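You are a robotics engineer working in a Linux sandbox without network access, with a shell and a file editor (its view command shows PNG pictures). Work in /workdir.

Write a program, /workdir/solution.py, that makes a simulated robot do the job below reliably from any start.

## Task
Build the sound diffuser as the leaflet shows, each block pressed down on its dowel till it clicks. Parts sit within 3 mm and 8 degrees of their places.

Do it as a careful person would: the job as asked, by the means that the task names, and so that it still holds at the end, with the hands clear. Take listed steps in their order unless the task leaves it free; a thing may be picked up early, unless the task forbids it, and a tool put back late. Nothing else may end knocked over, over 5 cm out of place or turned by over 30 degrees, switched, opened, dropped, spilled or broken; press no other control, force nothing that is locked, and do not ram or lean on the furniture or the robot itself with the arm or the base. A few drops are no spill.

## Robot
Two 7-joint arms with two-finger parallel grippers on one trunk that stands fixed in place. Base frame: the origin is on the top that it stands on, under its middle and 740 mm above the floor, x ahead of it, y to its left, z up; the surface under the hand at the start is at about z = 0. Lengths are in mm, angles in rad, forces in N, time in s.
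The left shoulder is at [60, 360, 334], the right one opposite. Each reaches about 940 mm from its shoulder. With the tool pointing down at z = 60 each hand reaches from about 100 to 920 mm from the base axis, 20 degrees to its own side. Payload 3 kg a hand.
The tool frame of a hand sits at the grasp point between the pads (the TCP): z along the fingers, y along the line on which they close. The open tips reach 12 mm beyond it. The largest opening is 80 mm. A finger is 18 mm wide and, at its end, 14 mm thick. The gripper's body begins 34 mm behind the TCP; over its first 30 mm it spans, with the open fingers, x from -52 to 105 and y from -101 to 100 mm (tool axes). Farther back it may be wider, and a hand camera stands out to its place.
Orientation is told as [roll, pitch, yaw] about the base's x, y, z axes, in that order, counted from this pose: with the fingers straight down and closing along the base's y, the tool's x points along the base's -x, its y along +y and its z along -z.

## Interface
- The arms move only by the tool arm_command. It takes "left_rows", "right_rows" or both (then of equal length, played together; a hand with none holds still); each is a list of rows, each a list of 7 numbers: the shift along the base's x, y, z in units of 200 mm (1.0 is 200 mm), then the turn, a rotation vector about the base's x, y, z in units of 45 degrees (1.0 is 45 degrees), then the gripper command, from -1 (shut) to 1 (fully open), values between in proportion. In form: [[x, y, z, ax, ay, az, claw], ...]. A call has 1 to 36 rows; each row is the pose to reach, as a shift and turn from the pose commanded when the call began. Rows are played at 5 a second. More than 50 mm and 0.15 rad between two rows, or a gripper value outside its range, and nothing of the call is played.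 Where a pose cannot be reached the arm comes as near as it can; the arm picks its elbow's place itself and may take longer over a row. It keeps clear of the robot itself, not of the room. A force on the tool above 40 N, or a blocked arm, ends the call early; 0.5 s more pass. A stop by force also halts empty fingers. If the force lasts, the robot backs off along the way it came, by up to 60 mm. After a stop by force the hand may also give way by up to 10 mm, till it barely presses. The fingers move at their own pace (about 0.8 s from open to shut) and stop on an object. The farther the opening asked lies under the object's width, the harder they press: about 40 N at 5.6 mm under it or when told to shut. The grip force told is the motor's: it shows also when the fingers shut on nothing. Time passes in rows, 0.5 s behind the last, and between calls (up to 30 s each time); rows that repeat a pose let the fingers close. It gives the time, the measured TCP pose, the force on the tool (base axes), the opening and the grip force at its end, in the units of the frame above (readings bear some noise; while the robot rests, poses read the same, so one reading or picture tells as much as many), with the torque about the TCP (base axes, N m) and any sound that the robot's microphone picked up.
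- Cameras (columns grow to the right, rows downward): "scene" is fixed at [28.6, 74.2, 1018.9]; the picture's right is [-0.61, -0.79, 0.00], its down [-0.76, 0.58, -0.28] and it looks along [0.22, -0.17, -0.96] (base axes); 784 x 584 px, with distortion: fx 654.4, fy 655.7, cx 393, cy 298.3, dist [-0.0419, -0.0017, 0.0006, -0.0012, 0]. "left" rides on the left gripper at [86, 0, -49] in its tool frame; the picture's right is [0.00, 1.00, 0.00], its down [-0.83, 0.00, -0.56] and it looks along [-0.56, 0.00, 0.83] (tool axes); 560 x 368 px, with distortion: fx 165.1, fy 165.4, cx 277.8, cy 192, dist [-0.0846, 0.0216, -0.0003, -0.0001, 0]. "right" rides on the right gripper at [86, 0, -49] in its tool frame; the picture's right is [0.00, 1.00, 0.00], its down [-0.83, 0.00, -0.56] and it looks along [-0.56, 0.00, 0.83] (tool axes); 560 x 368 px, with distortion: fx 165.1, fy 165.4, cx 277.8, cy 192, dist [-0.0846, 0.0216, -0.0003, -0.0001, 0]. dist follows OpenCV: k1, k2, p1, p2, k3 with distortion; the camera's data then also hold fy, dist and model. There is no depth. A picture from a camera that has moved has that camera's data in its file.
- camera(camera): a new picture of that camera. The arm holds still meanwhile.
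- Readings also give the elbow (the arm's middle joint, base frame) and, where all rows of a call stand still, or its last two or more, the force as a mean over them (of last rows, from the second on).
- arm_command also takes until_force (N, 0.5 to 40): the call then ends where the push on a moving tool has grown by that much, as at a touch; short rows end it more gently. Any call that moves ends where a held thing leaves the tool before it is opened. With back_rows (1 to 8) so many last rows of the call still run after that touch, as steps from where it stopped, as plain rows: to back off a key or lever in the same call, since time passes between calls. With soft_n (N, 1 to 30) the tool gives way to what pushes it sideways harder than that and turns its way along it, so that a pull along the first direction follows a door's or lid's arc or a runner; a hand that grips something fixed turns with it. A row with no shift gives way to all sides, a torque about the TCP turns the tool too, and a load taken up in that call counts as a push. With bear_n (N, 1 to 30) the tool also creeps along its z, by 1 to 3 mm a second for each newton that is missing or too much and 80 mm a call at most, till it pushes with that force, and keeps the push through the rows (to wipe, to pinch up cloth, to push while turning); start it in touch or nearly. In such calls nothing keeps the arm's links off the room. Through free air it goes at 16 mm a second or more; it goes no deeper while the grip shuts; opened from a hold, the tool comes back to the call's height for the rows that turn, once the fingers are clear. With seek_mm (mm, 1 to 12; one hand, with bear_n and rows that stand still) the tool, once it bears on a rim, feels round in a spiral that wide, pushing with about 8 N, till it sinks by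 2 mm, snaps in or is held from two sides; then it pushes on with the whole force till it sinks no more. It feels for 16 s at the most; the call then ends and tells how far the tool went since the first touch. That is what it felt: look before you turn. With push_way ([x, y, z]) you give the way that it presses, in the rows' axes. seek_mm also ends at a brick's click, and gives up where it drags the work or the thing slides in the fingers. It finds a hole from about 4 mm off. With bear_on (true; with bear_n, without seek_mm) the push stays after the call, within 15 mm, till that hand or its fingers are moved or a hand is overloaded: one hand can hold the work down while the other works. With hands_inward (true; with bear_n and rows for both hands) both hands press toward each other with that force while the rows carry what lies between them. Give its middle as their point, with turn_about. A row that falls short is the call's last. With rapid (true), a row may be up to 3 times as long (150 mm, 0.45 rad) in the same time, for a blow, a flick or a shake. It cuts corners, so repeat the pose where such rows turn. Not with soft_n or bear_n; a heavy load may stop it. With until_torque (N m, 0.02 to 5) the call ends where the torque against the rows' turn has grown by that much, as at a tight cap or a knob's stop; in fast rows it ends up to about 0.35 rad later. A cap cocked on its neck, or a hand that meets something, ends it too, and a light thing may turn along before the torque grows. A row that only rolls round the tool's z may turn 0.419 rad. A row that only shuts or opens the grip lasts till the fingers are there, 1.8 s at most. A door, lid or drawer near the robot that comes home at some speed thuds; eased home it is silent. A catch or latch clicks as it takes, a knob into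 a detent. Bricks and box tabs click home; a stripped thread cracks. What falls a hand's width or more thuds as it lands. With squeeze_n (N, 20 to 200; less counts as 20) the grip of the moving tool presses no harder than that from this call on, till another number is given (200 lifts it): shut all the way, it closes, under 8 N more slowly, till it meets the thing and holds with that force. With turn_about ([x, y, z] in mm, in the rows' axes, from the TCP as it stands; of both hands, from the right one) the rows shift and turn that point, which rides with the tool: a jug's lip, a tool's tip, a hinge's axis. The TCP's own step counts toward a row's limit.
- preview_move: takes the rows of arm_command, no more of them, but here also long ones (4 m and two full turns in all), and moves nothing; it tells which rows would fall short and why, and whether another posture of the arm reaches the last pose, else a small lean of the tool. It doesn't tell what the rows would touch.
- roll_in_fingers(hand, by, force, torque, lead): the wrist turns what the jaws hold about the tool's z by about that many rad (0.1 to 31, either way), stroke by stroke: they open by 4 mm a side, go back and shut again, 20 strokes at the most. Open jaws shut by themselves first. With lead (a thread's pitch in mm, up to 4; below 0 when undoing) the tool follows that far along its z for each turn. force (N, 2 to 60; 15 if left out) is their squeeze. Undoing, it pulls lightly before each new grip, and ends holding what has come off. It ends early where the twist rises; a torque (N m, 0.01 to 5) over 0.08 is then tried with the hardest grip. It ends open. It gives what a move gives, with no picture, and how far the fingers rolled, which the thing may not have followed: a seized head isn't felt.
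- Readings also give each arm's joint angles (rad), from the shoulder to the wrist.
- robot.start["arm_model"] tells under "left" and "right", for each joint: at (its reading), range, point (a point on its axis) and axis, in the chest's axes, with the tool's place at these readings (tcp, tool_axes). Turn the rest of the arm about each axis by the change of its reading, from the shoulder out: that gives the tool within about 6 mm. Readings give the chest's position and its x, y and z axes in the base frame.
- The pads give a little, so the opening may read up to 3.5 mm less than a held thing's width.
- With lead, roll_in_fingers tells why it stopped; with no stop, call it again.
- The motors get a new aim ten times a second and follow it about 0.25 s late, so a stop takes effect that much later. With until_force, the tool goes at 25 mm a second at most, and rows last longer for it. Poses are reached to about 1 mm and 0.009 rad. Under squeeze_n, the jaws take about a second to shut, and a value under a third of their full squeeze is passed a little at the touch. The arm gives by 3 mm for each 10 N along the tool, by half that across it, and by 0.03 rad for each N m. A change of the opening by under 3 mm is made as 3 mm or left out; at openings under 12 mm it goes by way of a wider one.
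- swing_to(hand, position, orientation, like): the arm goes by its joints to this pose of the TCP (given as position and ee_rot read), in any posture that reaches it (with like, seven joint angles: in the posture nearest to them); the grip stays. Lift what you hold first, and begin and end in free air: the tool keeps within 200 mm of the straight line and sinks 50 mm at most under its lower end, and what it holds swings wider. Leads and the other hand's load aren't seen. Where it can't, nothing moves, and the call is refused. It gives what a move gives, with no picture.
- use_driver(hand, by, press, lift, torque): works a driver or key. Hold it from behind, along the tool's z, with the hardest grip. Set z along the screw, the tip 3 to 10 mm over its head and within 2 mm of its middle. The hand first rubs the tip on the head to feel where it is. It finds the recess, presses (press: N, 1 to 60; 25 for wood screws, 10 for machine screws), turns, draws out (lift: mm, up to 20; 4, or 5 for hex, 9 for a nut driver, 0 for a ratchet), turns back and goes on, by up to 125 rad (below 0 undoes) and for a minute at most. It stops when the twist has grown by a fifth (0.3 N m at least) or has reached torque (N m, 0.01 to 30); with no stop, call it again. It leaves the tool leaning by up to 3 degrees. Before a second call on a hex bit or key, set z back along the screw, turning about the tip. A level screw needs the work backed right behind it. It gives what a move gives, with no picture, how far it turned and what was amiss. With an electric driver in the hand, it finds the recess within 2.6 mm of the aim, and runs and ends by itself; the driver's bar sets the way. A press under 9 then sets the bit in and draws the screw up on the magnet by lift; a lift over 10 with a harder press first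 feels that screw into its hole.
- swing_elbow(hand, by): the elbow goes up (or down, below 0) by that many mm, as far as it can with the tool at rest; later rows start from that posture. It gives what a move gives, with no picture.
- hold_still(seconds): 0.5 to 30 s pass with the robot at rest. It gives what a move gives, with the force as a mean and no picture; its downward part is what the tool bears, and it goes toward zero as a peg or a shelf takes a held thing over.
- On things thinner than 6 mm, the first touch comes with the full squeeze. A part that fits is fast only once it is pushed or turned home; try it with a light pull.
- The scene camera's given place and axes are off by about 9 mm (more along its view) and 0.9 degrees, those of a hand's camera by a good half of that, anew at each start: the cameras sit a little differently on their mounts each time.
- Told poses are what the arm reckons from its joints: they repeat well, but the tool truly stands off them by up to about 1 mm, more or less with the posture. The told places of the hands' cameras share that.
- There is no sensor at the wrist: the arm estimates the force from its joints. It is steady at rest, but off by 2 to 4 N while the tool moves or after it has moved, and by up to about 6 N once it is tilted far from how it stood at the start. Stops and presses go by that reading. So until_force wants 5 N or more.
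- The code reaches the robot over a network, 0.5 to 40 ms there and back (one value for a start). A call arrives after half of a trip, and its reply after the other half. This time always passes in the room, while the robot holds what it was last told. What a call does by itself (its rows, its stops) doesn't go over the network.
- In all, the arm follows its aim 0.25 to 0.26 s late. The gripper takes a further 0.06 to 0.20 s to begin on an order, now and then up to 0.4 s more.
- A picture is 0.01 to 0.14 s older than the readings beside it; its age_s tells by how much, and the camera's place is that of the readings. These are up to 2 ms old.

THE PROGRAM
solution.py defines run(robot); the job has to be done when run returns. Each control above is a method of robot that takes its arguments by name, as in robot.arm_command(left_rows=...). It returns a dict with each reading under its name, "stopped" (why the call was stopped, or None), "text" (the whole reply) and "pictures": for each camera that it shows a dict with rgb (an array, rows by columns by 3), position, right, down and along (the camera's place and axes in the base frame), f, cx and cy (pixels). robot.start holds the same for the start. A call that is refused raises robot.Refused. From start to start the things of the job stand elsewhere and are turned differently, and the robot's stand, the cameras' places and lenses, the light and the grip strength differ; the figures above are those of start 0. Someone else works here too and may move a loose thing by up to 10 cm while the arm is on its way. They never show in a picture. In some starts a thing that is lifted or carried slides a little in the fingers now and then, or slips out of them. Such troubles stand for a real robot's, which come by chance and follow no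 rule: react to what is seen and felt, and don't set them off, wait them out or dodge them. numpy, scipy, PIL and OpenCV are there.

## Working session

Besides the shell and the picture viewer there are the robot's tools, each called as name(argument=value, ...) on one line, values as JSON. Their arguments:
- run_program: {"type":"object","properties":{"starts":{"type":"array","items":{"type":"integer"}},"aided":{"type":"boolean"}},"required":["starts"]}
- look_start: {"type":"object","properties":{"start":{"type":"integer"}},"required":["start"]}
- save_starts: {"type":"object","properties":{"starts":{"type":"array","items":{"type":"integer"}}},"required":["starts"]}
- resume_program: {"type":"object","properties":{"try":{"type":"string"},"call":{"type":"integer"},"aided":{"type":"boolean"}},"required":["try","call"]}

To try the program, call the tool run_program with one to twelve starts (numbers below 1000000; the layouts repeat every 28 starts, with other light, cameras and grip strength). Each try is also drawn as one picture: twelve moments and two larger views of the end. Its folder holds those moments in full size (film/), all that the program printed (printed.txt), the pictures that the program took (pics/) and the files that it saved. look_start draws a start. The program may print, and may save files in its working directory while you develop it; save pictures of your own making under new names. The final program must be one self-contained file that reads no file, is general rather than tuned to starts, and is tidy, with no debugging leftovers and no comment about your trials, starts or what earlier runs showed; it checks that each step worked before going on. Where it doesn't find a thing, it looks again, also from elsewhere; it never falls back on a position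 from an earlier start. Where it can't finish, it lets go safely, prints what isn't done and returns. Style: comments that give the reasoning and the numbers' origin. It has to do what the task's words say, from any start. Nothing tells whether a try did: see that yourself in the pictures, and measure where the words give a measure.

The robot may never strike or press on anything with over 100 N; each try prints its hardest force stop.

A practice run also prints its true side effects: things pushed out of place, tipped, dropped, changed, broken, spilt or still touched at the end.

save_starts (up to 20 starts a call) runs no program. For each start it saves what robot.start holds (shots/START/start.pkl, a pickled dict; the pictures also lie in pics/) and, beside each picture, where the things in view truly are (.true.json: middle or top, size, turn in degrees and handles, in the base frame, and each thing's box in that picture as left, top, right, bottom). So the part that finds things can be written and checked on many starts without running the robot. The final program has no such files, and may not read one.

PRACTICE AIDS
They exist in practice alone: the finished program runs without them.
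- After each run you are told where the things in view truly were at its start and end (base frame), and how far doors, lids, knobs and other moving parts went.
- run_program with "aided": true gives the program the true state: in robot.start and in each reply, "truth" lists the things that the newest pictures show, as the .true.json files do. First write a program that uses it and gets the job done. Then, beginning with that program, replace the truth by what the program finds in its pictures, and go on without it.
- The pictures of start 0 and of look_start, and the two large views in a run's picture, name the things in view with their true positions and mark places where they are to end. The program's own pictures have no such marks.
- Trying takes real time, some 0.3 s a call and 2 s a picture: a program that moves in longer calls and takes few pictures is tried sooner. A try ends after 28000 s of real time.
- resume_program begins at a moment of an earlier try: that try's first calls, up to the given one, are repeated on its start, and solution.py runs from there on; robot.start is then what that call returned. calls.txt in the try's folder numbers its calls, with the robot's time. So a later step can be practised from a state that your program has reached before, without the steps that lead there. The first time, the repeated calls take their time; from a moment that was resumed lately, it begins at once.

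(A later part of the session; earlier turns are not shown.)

View /workdir/runs/027_start64/film.png

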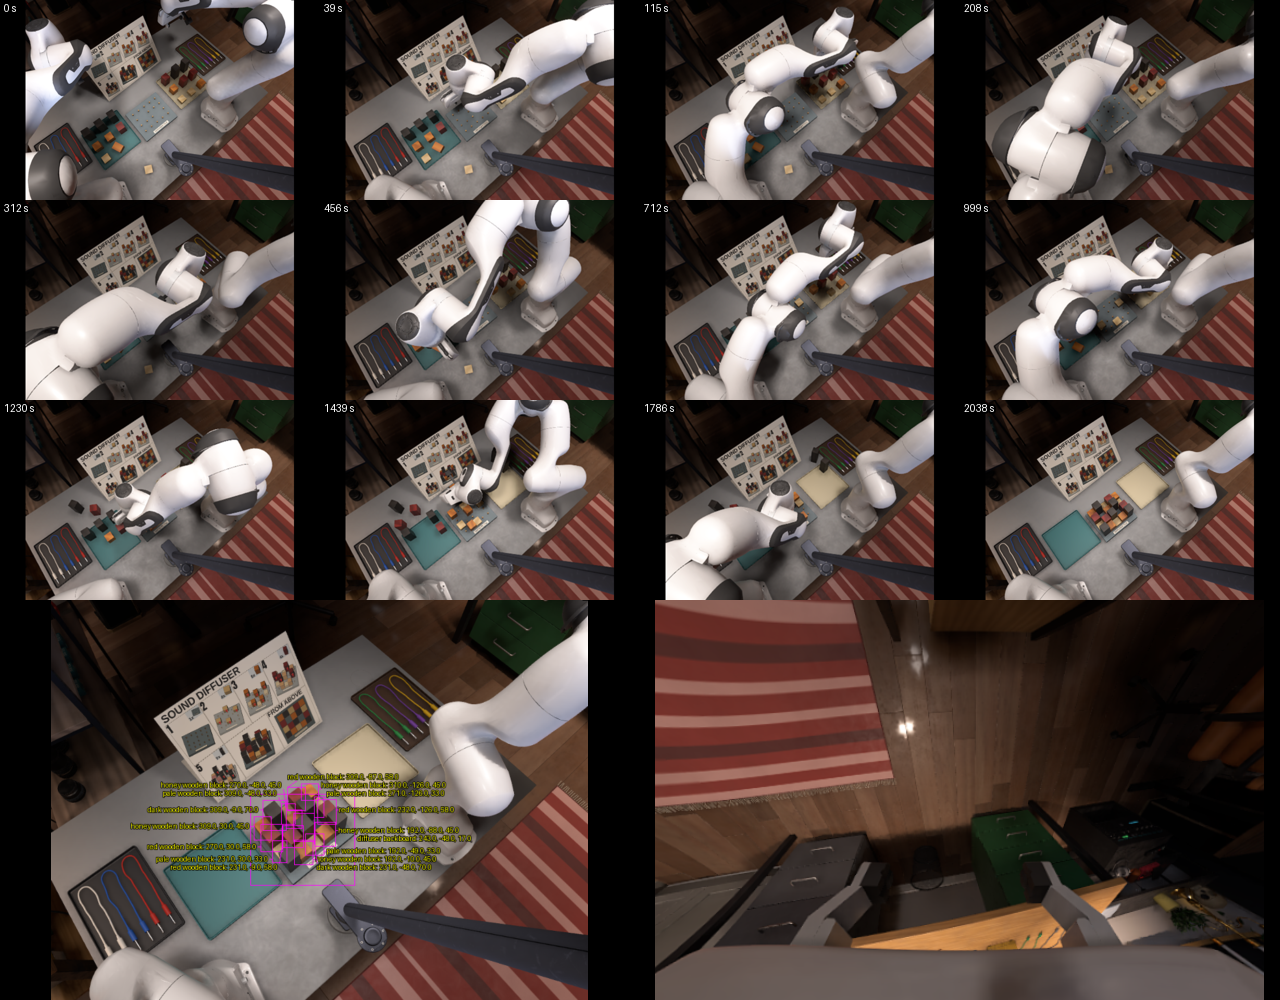

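```bash
cd /workdir; cmp solution.py runs/027_start64/solution.py && echo same; cat src/mk.sh; wc -l src/*.py; cat src/d_plan.py
```

```text
same
#!/bin/sh
cd /workdir/src
cat a_geometry.py b_vision.py c_arm.py d_plan.py e_job.py > ../dev/main.py
if [ "$1" = final ]; then cp ../dev/main.py ../solution.py; else cat ../dev/main.py debug.py | sed "s/DROP = 0.0/DROP = ${1:-0}/" > ../solution.py; fi
python -m pyflakes ../dev/main.py 2>/dev/null
python -c "import ast;ast.parse(open('/workdir/solution.py').read())"
   199 src/a_geometry.py
   589 src/b_vision.py
   157 src/c_arm.py
   332 src/d_plan.py
   124 src/debug.py
   555 src/e_job.py
     6 src/sub.py
  1962 total
# ---------------------------------------------------------------------------------------- planning

# The hand may tilt further with the camera going up (+) than with the camera going down (-). The pairs that
# are a quarter turn apart, such as 55 and -35 degrees, stand a lying block up.
TILTS = np.radians([0, 15, -15, 30, -30, -35, -40, 45, 50, 55, 60])
STEEPEST_PRESS = np.radians(20)     # with more tilt the hand's body would dip among the blocks on the board
MARGIN = 4.0                        # least gap between the hand and anything else; places are known to 1 mm
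# The scene camera's mast is part of the robot and stands on its origin: foot, neck, plate and pole.
MAST = [Box([0, 0, 25], [100, 100, 50]), Box([0, 0, 70], [70, 70, 40]), Box([-25, 0, 107], [200, 56, 34]),
        Box([-8, 0, 400], [60, 44, 560])]
# What stands beyond the bench's far edge isn't surveyed, so hand and wrist stay on this side of it.
BEYOND = Box([850, 0, 400], [400, 3000, 1600])


@dataclass(eq=False)
class Grip:
    arm: Arm
    block: Block
    pose: np.ndarray
    width: float        # of the block between the fingers; 0 if they only press on its top
    opening: float      # of the fingers on their way down
    put_tilt: float     # the tilt at which the block is level again, to be put down
    upright: bool       # whether it then has its hole at the bottom
    cost: float
    blockers: list      # loose blocks that stand in the hand's way

    @property
    def hold(self):
        return self.block.held_at(self.pose)

    @property
    def rank(self):
        """How many more grips it takes after this one till the block can go on its dowel."""
        return 2 if not self.upright else int(abs(self.put_tilt) > STEEPEST_PRESS)

    def poses_over(self, centres, yaws):
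        """The tool's poses that hold the block level with its middle at the centres."""
        poses = np.c_[centres, yaws, np.zeros(len(yaws)), np.full(len(yaws), self.put_tilt)]
        poses[:, :3] -= tool_axes(poses) @ self.hold.centre
        return self.arm.unwound(poses)


@dataclass(eq=False)
class Move:
    grip: Grip
    pose: np.ndarray        # of the tool where it lets go
    cell: int = None        # None if the block goes to a free spot
    way_in: list = None     # the waypoints from above the hand's present place to above the block
    way_on: list = None     # and from there to above its goal


def pose_for(hold, block, near):
    """The tool's pose at which the block in its fingers is just where the given block is."""
    axes = block.axes @ hold.axes.T
    angles = Rotation.from_matrix(axes @ DOWN).as_euler('ZXY')
    return np.r_[block.centre - axes @ hold.centre, near[3:] + wrap(angles - near[3:])]


class Bench:
    """What is known of the things on the bench, and the moves that are possible among them."""

    def __init__(self, arms):
        self.arms = arms
        self.board = None
        self.leaflet = []       # the sheet as a box, once it is found
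        self.blocks = []        # the loose ones
        self.spots = np.zeros((0, 3))
        self.failed = []        # (arm, pose) at which a hand was refused or met something
        self.shunned = []       # boxes where a block found no flat place to rest, or could not be stood up
        self.lost = []          # blocks as they were last seen, before they slipped or were struck off the list

    def fixed(self):
        board = [self.board.slab(), *self.board.dowels(), *self.board.blocks()] if self.board else []
        return MAST + [BEYOND] + self.leaflet + board

    def solids(self, but=None):
        """What may hide a block in the pictures. The mast's foot is left out: it is low, and rounder than its box."""
        columns = [Box([*arm.shoulder[:2], 200], [105, 105, 400]) for arm in self.arms]
        return [self.board.slab(), *self.board.blocks(), *self.leaflet, *MAST[1:], *columns, *self.others(but)]

    def could_be(self, block):
        """Whether a block that the pictures seem to show is over the bench, has room, and rests on something."""
        # Some overlap is no objection: a falling block nudges its neighbours, and the boxes are drawn amply.
        gap = min(box.gap(block) for box in self.solids())
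        return block.centre[0] > BENCH[0] and block.bottom > -8 and gap > -9 and (block.bottom < 25 or gap < 8)

    def raised(self, pose, parts):
        """The pose lifted, if need be, till the lowest of the parts is at the ceiling and above all blocks."""
        ceiling = max([CEILING] + [block.top + 15 for block in self.blocks])
        return pose + UP * max(0, ceiling - placed(parts, pose[None]).bottom.min())

    def lacks(self, kind):
        """How many blocks of this kind the plan still needs that aren't on the list."""
        return len(self.board.open_cells(kind)) - sum(block.kind == kind for block in self.blocks)

    def strike_off(self, block):
        if block in self.blocks:
            self.blocks = self.others(block)
            self.lost.append(block)

    def others(self, block):
        return [other for other in self.blocks if other is not block]

    def gaps(self, hands, boxes):
        """The least gap between each hand and each box (hands by boxes)."""
        return np.array([box.gaps(hands).min(1) for box in boxes]).reshape(len(boxes), len(hands.centre)).T

    def within_reach(self, arm, poses):
        """Which poses the arm can take. The robot keeps 40 mm from its own columns, which are 60 mm in radius."""
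        good, _, wrists = arm.solve(poses)
        hands = placed(gripper(56) + FITTINGS[:-1], poses)
        wrists = np.stack([wrists] + [poses[:, :3] - back * tool_axes(poses)[..., 2] for back in (130, 200, 250)], 1)
        for owner in self.arms:
            good &= np.linalg.norm((wrists - owner.shoulder)[..., :2], axis=-1).min(1) > 168
            for z in range(0, 400, 30):
                good &= hands.distance(np.r_[owner.shoulder[:2], z]).min(1) > 103
        for failed_arm, pose in self.failed:
            good &= (failed_arm is not arm) | (np.abs(poses - pose) > [12, 12, 12, 0.1, 0.1, 0.07]).any(1)
        return good

    def open_above(self, arm, poses):
        """Which poses the arm can take, and rise from: the TCP goes up to about 60 mm over the ceiling."""
        high = poses + UP * (CEILING + 60 - poses[:, 2:3])
        return self.within_reach(arm, np.vstack([poses, (poses + high) / 2, high])).reshape(3, -1).all(0)

    def viewpoints(self, arm, place, side):
        """A few poses from which the camera sees the place from about that side (an angle), best first."""
        aside, radius, height, yaw, tilt = np.array(list(itertools.product(
            (0, 0.4, -0.4), (140, 80), (220, 290), np.arange(12) * np.pi / 6, (0, 0.44)))).T
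        back = np.c_[radius * np.cos(side + aside), radius * np.sin(side + aside), height]
        poses = arm.unwound(np.c_[place + back, yaw, 0 * yaw, tilt])
        poses[:, :3] -= tool_axes(poses) @ CAMERA
        sight = -(unit(back)[:, None] @ tool_axes(poses))[:, 0]     # in the tool frame
        good = (sight @ CAMERA_AXIS > np.cos(0.65)) & (sight[:, 0] > -0.72)     # in the picture, short of the fingers
        good &= self.within_reach(arm, poses)
        costs = np.abs(aside) + height / radius / 2     # a low view shows the sides best; and turning takes time
        costs += np.abs(arm.twist(poses)) / 3 + np.abs(poses[:, 3] - arm.pose[3]) / 6
        clear = self.gaps(placed(OPEN_HAND, poses), self.fixed()).min(1) > 2 * MARGIN
        return [poses[k] for k in np.argsort(costs) if good[k] and clear[k]][:4]

    def grips(self, block, others, tilts=TILTS):
        """Every way to take the block by two of its sides that only loose blocks could hinder."""
        up = np.abs(block.axes[2]).argmax()
        top = block.axes[:, up] * np.sign(block.axes[2, up])
        grips = []
        for across, sign in itertools.product({0, 1, 2} - {up}, (1, -1)):
            width, closing = 2 * block.half[across], sign * block.axes[:, across]
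            if width > 55:      # of the 80 mm, the rest is needed to get round the block
                continue
            ahead = np.cross(closing, top)
            yaw, roll = np.arctan2(-closing[0], closing[1]), np.arcsin(closing[2])
            lean = np.arctan2(*(top @ turn(yaw, roll))[[0, 2]])
            flip = np.arctan2(-block.axes[:, 2] @ ahead, block.axes[:, 2] @ top)
            length, ways = block.half[3 - up - across], []
            for tilt in tilts:
                # Stand it up if the hand can turn so far; else keep it lying, or lay it down if it is upside down.
                turns = [flip] * (across != 2) + ([0.0] if up != 2 else [np.pi / 2, -np.pi / 2])
                by = next((by for by in turns if TILTS.min() - 0.01 < tilt + by < TILTS.max() + 0.01), None)
                if by is None:
                    continue
                # The pads go 9 mm under the top, or 3 mm where the tips need the room. Along the block they go
                # in the middle or near an end, and for turning it over near the end that will be on top.
                over = abs(by) > 0.1
                shifts = -np.sign(by) * (length - np.array([10, 4])) if over else (0, length - 10, 10 - length)
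                put_pose = np.array([[0, 0, PADS * np.cos(tilt + by), 0, 0, tilt + by]])
                dip = placed(gripper(width) + FITTINGS, put_pose).bottom.min()    # of the hand, from the pads' middle
                for shift, depth in itertools.product(shifts, (9, 3)):
                    pads = block.centre + top * (block.half[up] - depth) + ahead * shift
                    tcp = pads + PADS * turn(yaw, roll, tilt + lean)[:, 2]
                    put_low = dip + (length + abs(shift) if over else 2 * block.half[up] - depth)
                    cost = abs(tilt) * 4 + 1.5 * (depth < 9) + abs(shift) / 6
                    ways.append(([*tcp, yaw, roll, tilt + lean], tilt + by, across != 2 and by == flip, put_low, cost))
            if ways:
                grips += self.clear_grips(block, others, width, *map(np.array, zip(*ways)))
        return sorted(grips, key=lambda grip: grip.cost)

    def clear_grips(self, block, others, width, poses, put_tilts, upright, put_low, costs):
        """The grips at those of the poses that an arm reaches, clear of the bench and of all that is fixed."""
        reach = {arm: self.open_above(arm, arm.unwound(poses)) for arm in self.arms}
        ground = min(block.bottom, 4)   # the bench, or a tray's floor
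        grips = []
        for slack in (16, 8):   # the opening beyond the block's width: ample, or narrow where room is short
            hands = placed(gripper(width + slack) + FITTINGS, poses)
            fixed, loose = self.gaps(hands, self.fixed()).min(1), self.gaps(hands, others)
            low = np.minimum(hands.bottom.min(1), put_low + ground)
            clear = (fixed > MARGIN) & (low > ground + MARGIN) & (block.gaps(hands)[:, 4:].min(1) > MARGIN)
            for arm in self.arms:
                for k in np.flatnonzero(clear & reach[arm]):
                    pose = arm.unwound(poses[k])
                    gap = min([fixed[k], *loose[k][loose[k] > MARGIN]])
                    # Tight gaps cost, and so do parts below 16 mm, which might meet the rim of a tray.
                    cost = (costs[k] + 1.5 * (slack < 16) + max(0, 12 - gap) / 2 + max(0, 16 - low[k]) / 2
                            + abs(arm.twist(pose)) / 2 + np.linalg.norm(pose[:2] - arm.shoulder[:2]) / 300)
                    blockers = [other for other, apart in zip(others, loose[k]) if apart <= MARGIN]
                    grips.append(Grip(arm, block, pose, width, width + slack, put_tilts[k], upright[k], cost, blockers))
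        return grips

    def room(self, grip, poses, slack):
        """The hand's least gap where it lets go at these poses; negative where the arm doesn't reach."""
        hands = placed(gripper(grip.width + slack) + FITTINGS, poses)
        gaps = np.minimum(self.gaps(hands, self.fixed() + self.others(grip.block)).min(1), hands.bottom.min(1))
        clear = gaps > MARGIN
        if clear.any():
            gaps[clear] = np.where(self.open_above(grip.arm, poses[clear]), gaps[clear], -1)
        return gaps

    def onto_board(self, grip):
        """The moves that take the gripped block onto one of its dowels, best first."""
        board, block = self.board, grip.block
        if board.threaded(block) is not None:
            return [Move(grip, grip.pose, board.threaded(block))]
        shafts = {cell: board.carried(Box(CELLS[cell], [SIDE, SIDE, 600])) for cell in board.open_cells(block.kind)}
        cells = np.repeat([cell for cell in shafts if all(shafts[cell].gap(b) > 0 for b in self.others(block))], 4)
        if not len(cells):
            return []
        yaws = board.place[2] + np.arange(len(cells)) * np.pi / 2
        poses = grip.poses_over(np.array([board.block(cell).centre for cell in cells]), yaws)
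        gaps = self.room(grip, poses, 4)
        costs = (np.abs(poses[:, 3] - grip.pose[3]) + np.abs(grip.arm.twist(poses))) / 2 + np.maximum(0, 7 - gaps)
        costs += np.linalg.norm(poses[:, :2] - grip.pose[:2], axis=1) / 200
        return [Move(grip, poses[k], int(cells[k])) for k in np.argsort(costs) if gaps[k] > MARGIN][:3]

    def resting_places(self, level, others, clear_of):
        """Where the middle of a level block could be: on up to 12 spots of the bench, then on 4 seated blocks."""
        radius, tall = np.linalg.norm(np.abs(level.axes[:2]) @ level.half), level.top - level.bottom
        lids = np.reshape([block.lid().centre for block in self.board.blocks() if clear_of is None], (-1, 3))
        for feet, count in ((self.spots * [1, 1, 0], 12), (lids, 4)):
            free = np.min([np.where(box.top > feet[:, 2] + 1, box.distance(feet), np.inf)
                           for box in self.fixed() + self.shunned + others]
                          + [part.distance(feet + [0, 0, tall]) for part in clear_of or []], 0) - radius
            # Room around a spot counts up to 50 mm, and a tall block wants more towards the board. Near the board
            # is better, too, but not between the arms' columns, where each arm is in the other's way.
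            to_board = self.board.slab().distance(feet)
            room = np.minimum(np.minimum(free, to_board - tall), 50)
            order = np.argsort(to_board / 15 + np.maximum(0, 130 - feet[:, 0]) / 3 - room)
            feet = feet[order[free[order] > 10]]
            while len(feet) and count:
                yield feet[0] + [0, 0, tall / 2]
                feet, count = feet[np.linalg.norm(feet - feet[0], axis=1) > 45], count - 1

    def onto_spots(self, grip, clear_of=None, to_stand=False):
        """Moves to a place where the block is free for an upright hand, or for one that is to stand it up."""
        others = self.others(grip.block)
        level = grip.hold.carried(np.zeros(3), tool_axes(np.r_[0, 0, 0, 0, 0, grip.put_tilt]))
        tilts, count = (TILTS[np.abs(TILTS) > 0.5], 8) if to_stand else (TILTS[:1], 2)
        moves = []
        for number, place in enumerate(self.resting_places(level, others + [grip.block] * to_stand, clear_of)):
            poses = grip.poses_over(np.tile(place, (12, 1)), np.arange(12) * np.pi / 6)
            gaps = self.room(grip, poses, 16)
            costs = np.abs(grip.arm.twist(poses)) + (np.abs(poses[:, 3] - grip.pose[3]) + np.maximum(0, 15 - gaps)) / 2
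            for k in [k for k in np.argsort(costs) if gaps[k] > MARGIN][:count]:
                there = grip.hold.carried(poses[k, :3], tool_axes(poses[k]))
                onward = [g.cost for g in self.grips(there, others, tilts) if g.upright >= to_stand and not g.blockers]
                if onward:
                    moves.append((number + costs[k] / 2 + onward[0], Move(grip, poses[k])))
            if len(moves) > 3 or moves and number > 10:
                break
        return [move for _, move in sorted(moves, key=lambda entry: entry[0])][:3]

    def moves(self, blocks, clear_of=None, depth=2):
        """The moves that bring one of the blocks nearer to its dowel, best first.

        With clear_of, a list of boxes, the blocks are only to be put aside, where they don't meet those.
        """
        aside = clear_of is not None
        grips = [grip for block in blocks for grip in self.grips(block, self.others(block))]
        # A block that needs a second grip anyway goes first, while the board beside it is still low.
        easy = {grip.block for grip in grips if grip.rank == 0}
        free = sorted((grip for grip in grips if not grip.blockers),    # and changing arms takes time
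                      key=lambda g: (g.block in easy, g.rank, g.cost + 2 * (g.arm.facing is not None)))
        searched = []
        for grip in free:
            sort = grip.arm, grip.block, grip.put_tilt, grip.upright
            if grip.rank == 0 and not aside:
                yield from self.onto_board(grip)
            elif searched.count(sort) < 2:
                searched.append(sort)
                yield from self.onto_spots(grip, clear_of, to_stand=not grip.upright and not aside)
        # Failing that, it is a gain to bring a block that is awkward to get at into the open,
        plain = {grip.block for grip in free if abs(grip.pose[5]) < 0.1 and grip.put_tilt == 0}
        for grip in [grip for grip in free if grip.block not in plain and not aside][:4]:
            yield from self.onto_spots(grip)
        # or to take away the blocks that are in the hand's way.
        cleared = []
        for grip in sorted(grips, key=lambda g: (len(g.blockers) + g.rank, g.cost)):
            if depth and grip.blockers and grip.blockers not in cleared and len(cleared) < 4:
                cleared.append(grip.blockers)
                hand = [part.carried(grip.pose[:3], tool_axes(grip.pose)) for part in gripper(grip.opening) + FITTINGS]
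                yield from self.moves(grip.blockers, hand, depth - 1)

    def can_grip(self, block, others):
        return not all(grip.blockers for grip in self.grips(block, others))

    def drags(self, blocks):
        """The last resort: moves with shut fingers on a low block's top, that draw it to where it can be gripped.

        The hand is tilted, since flat tips would jam if the block rocks. The tips slide on the block about as much
        as the block on the bench, so a stroke ends after 45 mm, before they slide off; the next one is planned anew.
        """
        yaws, tilts, aheads = np.array(list(itertools.product(
            np.arange(24) * np.pi / 12, (0.35, -0.35, -0.6, 0.7, 1.05), (0, 7)))).T
        poses = np.c_[np.zeros((len(yaws), 3)), yaws, 0 * yaws, tilts]
        poses[:, :3] = np.outer(9 * np.sin(np.abs(tilts)), UP[:3]) - 12 * tool_axes(poses)[..., 2]   # the tips' edge
        poses[:, :3] += (aheads * np.sign(tilts))[:, None] * turn(yaws)[..., 0]     # near a column, off the middle
        low = [block for block in blocks if block.top - block.bottom < 60]      # a taller one would topple
        stuck = [block for block in low if not self.can_grip(block, self.others(block))]
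        for distance, block, way in itertools.product((25, 50, 100), stuck, RING @ turn(self.board.place[2]).T):
            others, shift = self.others(block), np.r_[45 * way, 0, 0, 0]
            path = [block.carried(share * distance * way, np.eye(3)) for share in (0.25, 0.5, 0.75, 1)]
            if (any(box.gap(on) < min(box.gap(block) - 1, 2) for box in self.fixed() + others for on in path)
                    or not self.can_grip(path[-1], others)):
                continue
            for arm in self.arms:
                starts = arm.unwound(poses + np.r_[block.lid().centre, 0, 0, 0])
                grips = [Grip(arm, block, pose, 0, 0, pose[5], False, 0, []) for pose in starts]
                gaps = np.minimum(self.room(grips[0], starts, 0), self.room(grips[0], starts + shift, 0))
                costs = 8 * np.abs(tilts) + aheads + np.abs(arm.twist(starts)) + np.maximum(0, 12 - gaps) / 2
                yield from [Move(grips[k], starts[k] + shift) for k in np.argsort(costs) if gaps[k] > MARGIN][:3]

    def route(self, arm, start, goal, parts):
        """Waypoints from above the start to above the goal, or None: straight, or in a bow ahead of the robot."""
        first, last = self.raised(start, parts), self.raised(goal, parts)
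        # The x at which the bow leaves and enters, if it does: 270 mm clears the columns, 370 mm with any tilt.
        for leave, enter in sorted(itertools.product((0, 270, 370), repeat=2), key=lambda pair: (max(pair), sum(pair))):
            bow = [np.r_[x, pose[1:]] for x, pose in ((leave, first), (enter, last)) if x]
            poses = spaced([first, *bow, last], 25, 0.15)
            if (self.gaps(placed(parts, poses), self.fixed() + self.blocks).min() > MARGIN
                    and self.within_reach(arm, poses[2:]).all()):    # where the hand stands, it can stand
                return [first, *bow, last]
        return None
```

```bash
cd /workdir; cat src/c_arm.py
```

```text
# ---------------------------------------------------------------------------------------- arms

class Arm:
    """One arm: its moves in terms of poses, its camera, and what it can reach."""

    def __init__(self, robot, name):
        self.robot, self.name, self.side = robot, name, 1 if name == 'left' else -1
        self.reply, self.calibration = robot.start, Calibration()
        model = robot.start['arm_model'][name]
        chest, chest_axes = np.array(robot.start['chest position']), np.array(robot.start['chest axes']).T
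        self.model_angles, self.limits = np.array(model['at']), np.array(model['range']).T
        self.pivots = np.array(model['point']) @ chest_axes.T + chest
        self.hinges = unit(np.array(model['axis']) @ chest_axes.T)
        self.tcp, self.tool = chest_axes @ model['tcp'] + chest, chest_axes @ np.array(model['tool_axes']).T
        self.shoulder = self.pivots[0]
        # The gate between work and parking place is higher than the leaflet and clear of the arm's column.
        self.gate = np.array([420, self.side * 560, 400, self.side * 0.5, 0, 0])
        self.pose = np.zeros(6)     # the pose last commanded
        self.pose = self.measured()
        self.trail = []             # the poses that it has come through since its last swing
        self.opening = 80.0         # the opening last commanded; 0 while the fingers hold a block
        self.clicked = False        # whether a catch was heard to snap in, and not to pop out again since
        self.facing = None          # while the arm is parked, the bearing of the work that it is parked for

    def read(self, key):
        return np.array(self.reply[f'{self.name}_{key}'], float)

    def measured(self):
        angles = Rotation.from_euler('xyz', self.read('ee_rot')).as_euler('ZXY')
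        return np.r_[self.read('position'), self.pose[3:] + wrap(angles - self.pose[3:])]

    def rows(self, poses):
        """The rows of arm_command for these poses: in units of 200 mm and 45 degrees, and 80 mm from shut to open."""
        turns = Rotation.from_matrix(tool_axes(poses) @ tool_axes(self.pose).T).as_rotvec()
        # Beyond half a turn the shortest rotation vector jumps to the other side; keep it with the yaw instead.
        past = (turns[:, 2] * (poses[:, 3] - self.pose[3]) < 0) & (np.abs(poses[:, 3] - self.pose[3]) > 2)
        turns[past] -= 2 * np.pi * unit(turns[past])
        claw = np.full(len(poses), self.opening / 40 - 1)
        rows = np.c_[(poses[:, :3] - self.pose[:3]) / 200, turns / (np.pi / 4), claw]
        return {f'{self.name}_rows': rows.tolist()}

    def play(self, poses, **options):
        """One call of arm_command; returns whether it ran to its end."""
        self.reply = self.robot.arm_command(**self.rows(poses), **options)
        heard = ' '.join(line for line in self.reply['text'].splitlines() if line.startswith('heard'))
        self.clicked = (self.clicked or 'snap' in heard) and 'pop' not in heard
        stopped, at = self.reply['stopped'], self.measured()
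        if not stopped and 'out of reach' not in self.reply['text'] and 'bear_n' not in options:
            self.trail += [self.pose, *poses[:-1]]
            self.pose = poses[-1]
            return True
        if stopped and "row's line" in stopped:     # the robot's aim stays on the path, level with the tool
            path = spaced([self.pose, *poses], 0.1, 0.002)
            at = path[nearest(path, at)]
        self.trail += [self.pose, *poses[:nearest(poses, at)]]
        self.pose = at
        if stopped and 'left the tool' in stopped:
            raise Trouble('a block slipped out of the fingers')
        return False

    def move(self, *waypoints, step=40.0, **options):
        """Go through the waypoints; each is repeated once, since the arm lags a row behind and would cut corners."""
        path = [self.pose] + [pose for pose in waypoints for _ in range(2)]
        poses = spaced(path[:-1], step, 0.13)   # a row may go 50 mm and 0.15 rad, and a call may have 36 rows
        return all(self.play(poses[first:first + 36], **options) for first in range(0, len(poses), 36))

    def travel(self, *waypoints):
        """A move through free air. If it is stopped all the same, the hand goes back 60 mm the way it came."""
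        path = np.vstack([self.pose, spaced([self.pose, *waypoints], 20, 0.06)])
        if not self.move(*waypoints):
            reason = self.reply['stopped'] or 'out of reach'
            self.move(*path[nearest(path, self.pose)::-1][:4])
            raise Trouble(f'the {self.name} hand stopped on its way ({reason})')
        # Rows count from the robot's own aim, which a stop may leave a few millimetres from the pose kept here.
        # In free air the reading shows that; half of it is taken over, as the rest may be the joints' friction.
        self.pose = (self.pose + self.measured()) / 2

    def bear(self, force, **options):
        """Push straight down till the force is that great; the push stays."""
        self.play(np.tile(self.pose, (4, 1)), bear_n=force, push_way=[0, 0, -1], **options)

    def rise(self, height):
        """Straight up to that height of the TCP; going up from anywhere is safe, as nothing overhangs."""
        if height > self.pose[2]:
            self.move(self.pose + UP * (height - self.pose[2]))

    def set_opening(self, opening):
        self.opening = opening
        self.play(self.pose[None])

    def swing(self, angles):
        """Go by the joints to about these angles."""
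        tcp, axes, _, _ = self.chain(angles[None])
        orientation = Rotation.from_matrix(axes[0] @ DOWN).as_euler('xyz')
        self.reply = self.robot.swing_to(hand=self.name, position=tcp[0].tolist(), orientation=orientation.tolist(),
                                         like=angles.tolist())
        self.pose, self.trail = self.unwound(self.measured()), []
        if self.reply['stopped']:
            raise Trouble(f'the {self.name} arm stopped in its swing ({self.reply["stopped"]})')

    def swing_to_gate(self):
        """Go there by the joints, which brings the arm into its usual posture."""
        self.swing(self.solve(self.gate[None])[1][0])
        self.facing = None

    def can_follow(self, waypoints):
        """The robot's own word on a path, asked for in coarse rows so that it fits into one call."""
        poses = spaced([self.pose, *waypoints], 200, 0.8)[:36]
        return self.robot.preview_move(**self.rows(poses))['text'].startswith('every row is in reach')

    def look(self):
        picture = self.robot.camera(camera=self.name)['pictures'][self.name]
        pose = self.measured()
        hand = [part.carried(pose[:3], tool_axes(pose)) for part in gripper(self.read('gripper_width'))]
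        return View(picture, self.calibration, hand)

    def chain(self, angles):
        """The tool's places and axes, and the joints' pivots and hinges, for an array of joint angles."""
        axes, origin, pivots, hinges = np.eye(3)[None], np.zeros((len(angles), 3)), [], []
        for pivot, hinge, change in zip(self.pivots, self.hinges, (angles - self.model_angles).T[..., None, None]):
            pivots.append(axes @ pivot + origin)
            hinges.append(np.broadcast_to(axes @ hinge, origin.shape))
            cross = np.cross(np.eye(3), hinge)
            axes = axes @ (np.eye(3) + np.sin(change) * cross + (1 - np.cos(change)) * cross @ cross)
            origin = pivots[-1] - axes @ pivot
        return axes @ self.tcp + origin, axes @ self.tool, np.stack(pivots, 1), np.stack(hinges, 1)

    def bearing(self, poses):
        return np.arctan2(poses[..., 1] - self.shoulder[1], poses[..., 0] - self.shoulder[0])

    def twist(self, poses):
        """How far the last joint is from the middle of its range, roughly, at these poses."""
        return poses[..., 3] - self.bearing(poses) - self.side * self.limits[:, 6].mean()

    def unwound(self, poses):
        """The same poses with the yaw counted the way that the last joint can turn."""
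        poses = np.array(poses, float)
        poses[..., 3] += wrap(self.twist(poses)) - self.twist(poses)
        return poses

    def solve(self, poses):
        """Which poses the arm reaches in its usual posture (elbow up, third joint at rest), and how."""
        wanted, bearing = tool_axes(poses), self.bearing(poses)
        angles = np.stack(np.broadcast_arrays(-self.side * bearing, 0.3, 0, 2.2, 0, 0.7,
                                              self.side * (poses[:, 3] - bearing)), 1)
        for _ in range(20):     # damped least squares, with 300 mm weighing as much as one radian
            tcp, axes, pivots, hinges = self.chain(angles)
            miss = np.c_[(poses[:, :3] - tcp) / 300, Rotation.from_matrix(wanted @ axes.transpose(0, 2, 1)).as_rotvec()]
            slopes = np.concatenate([np.cross(hinges, tcp[:, None] - pivots) / 300, hinges], 2)
            slopes[:, 2] = 0
            step = slopes @ np.linalg.solve(slopes.transpose(0, 2, 1) @ slopes + 2e-3 * np.eye(6), miss[..., None])
            step = step[..., 0] / np.maximum(1, np.abs(step).max(1) / 0.4)
            angles = np.clip(angles + step, self.limits[0] + 0.04, self.limits[1] - 0.04)
        # With the elbow nearly straight, the model's 6 mm of error decide whether a pose is in reach.
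        return (np.linalg.norm(miss, axis=1) < 4e-3) & (angles[:, 3] > 0.45), angles, pivots[:, 4]
```

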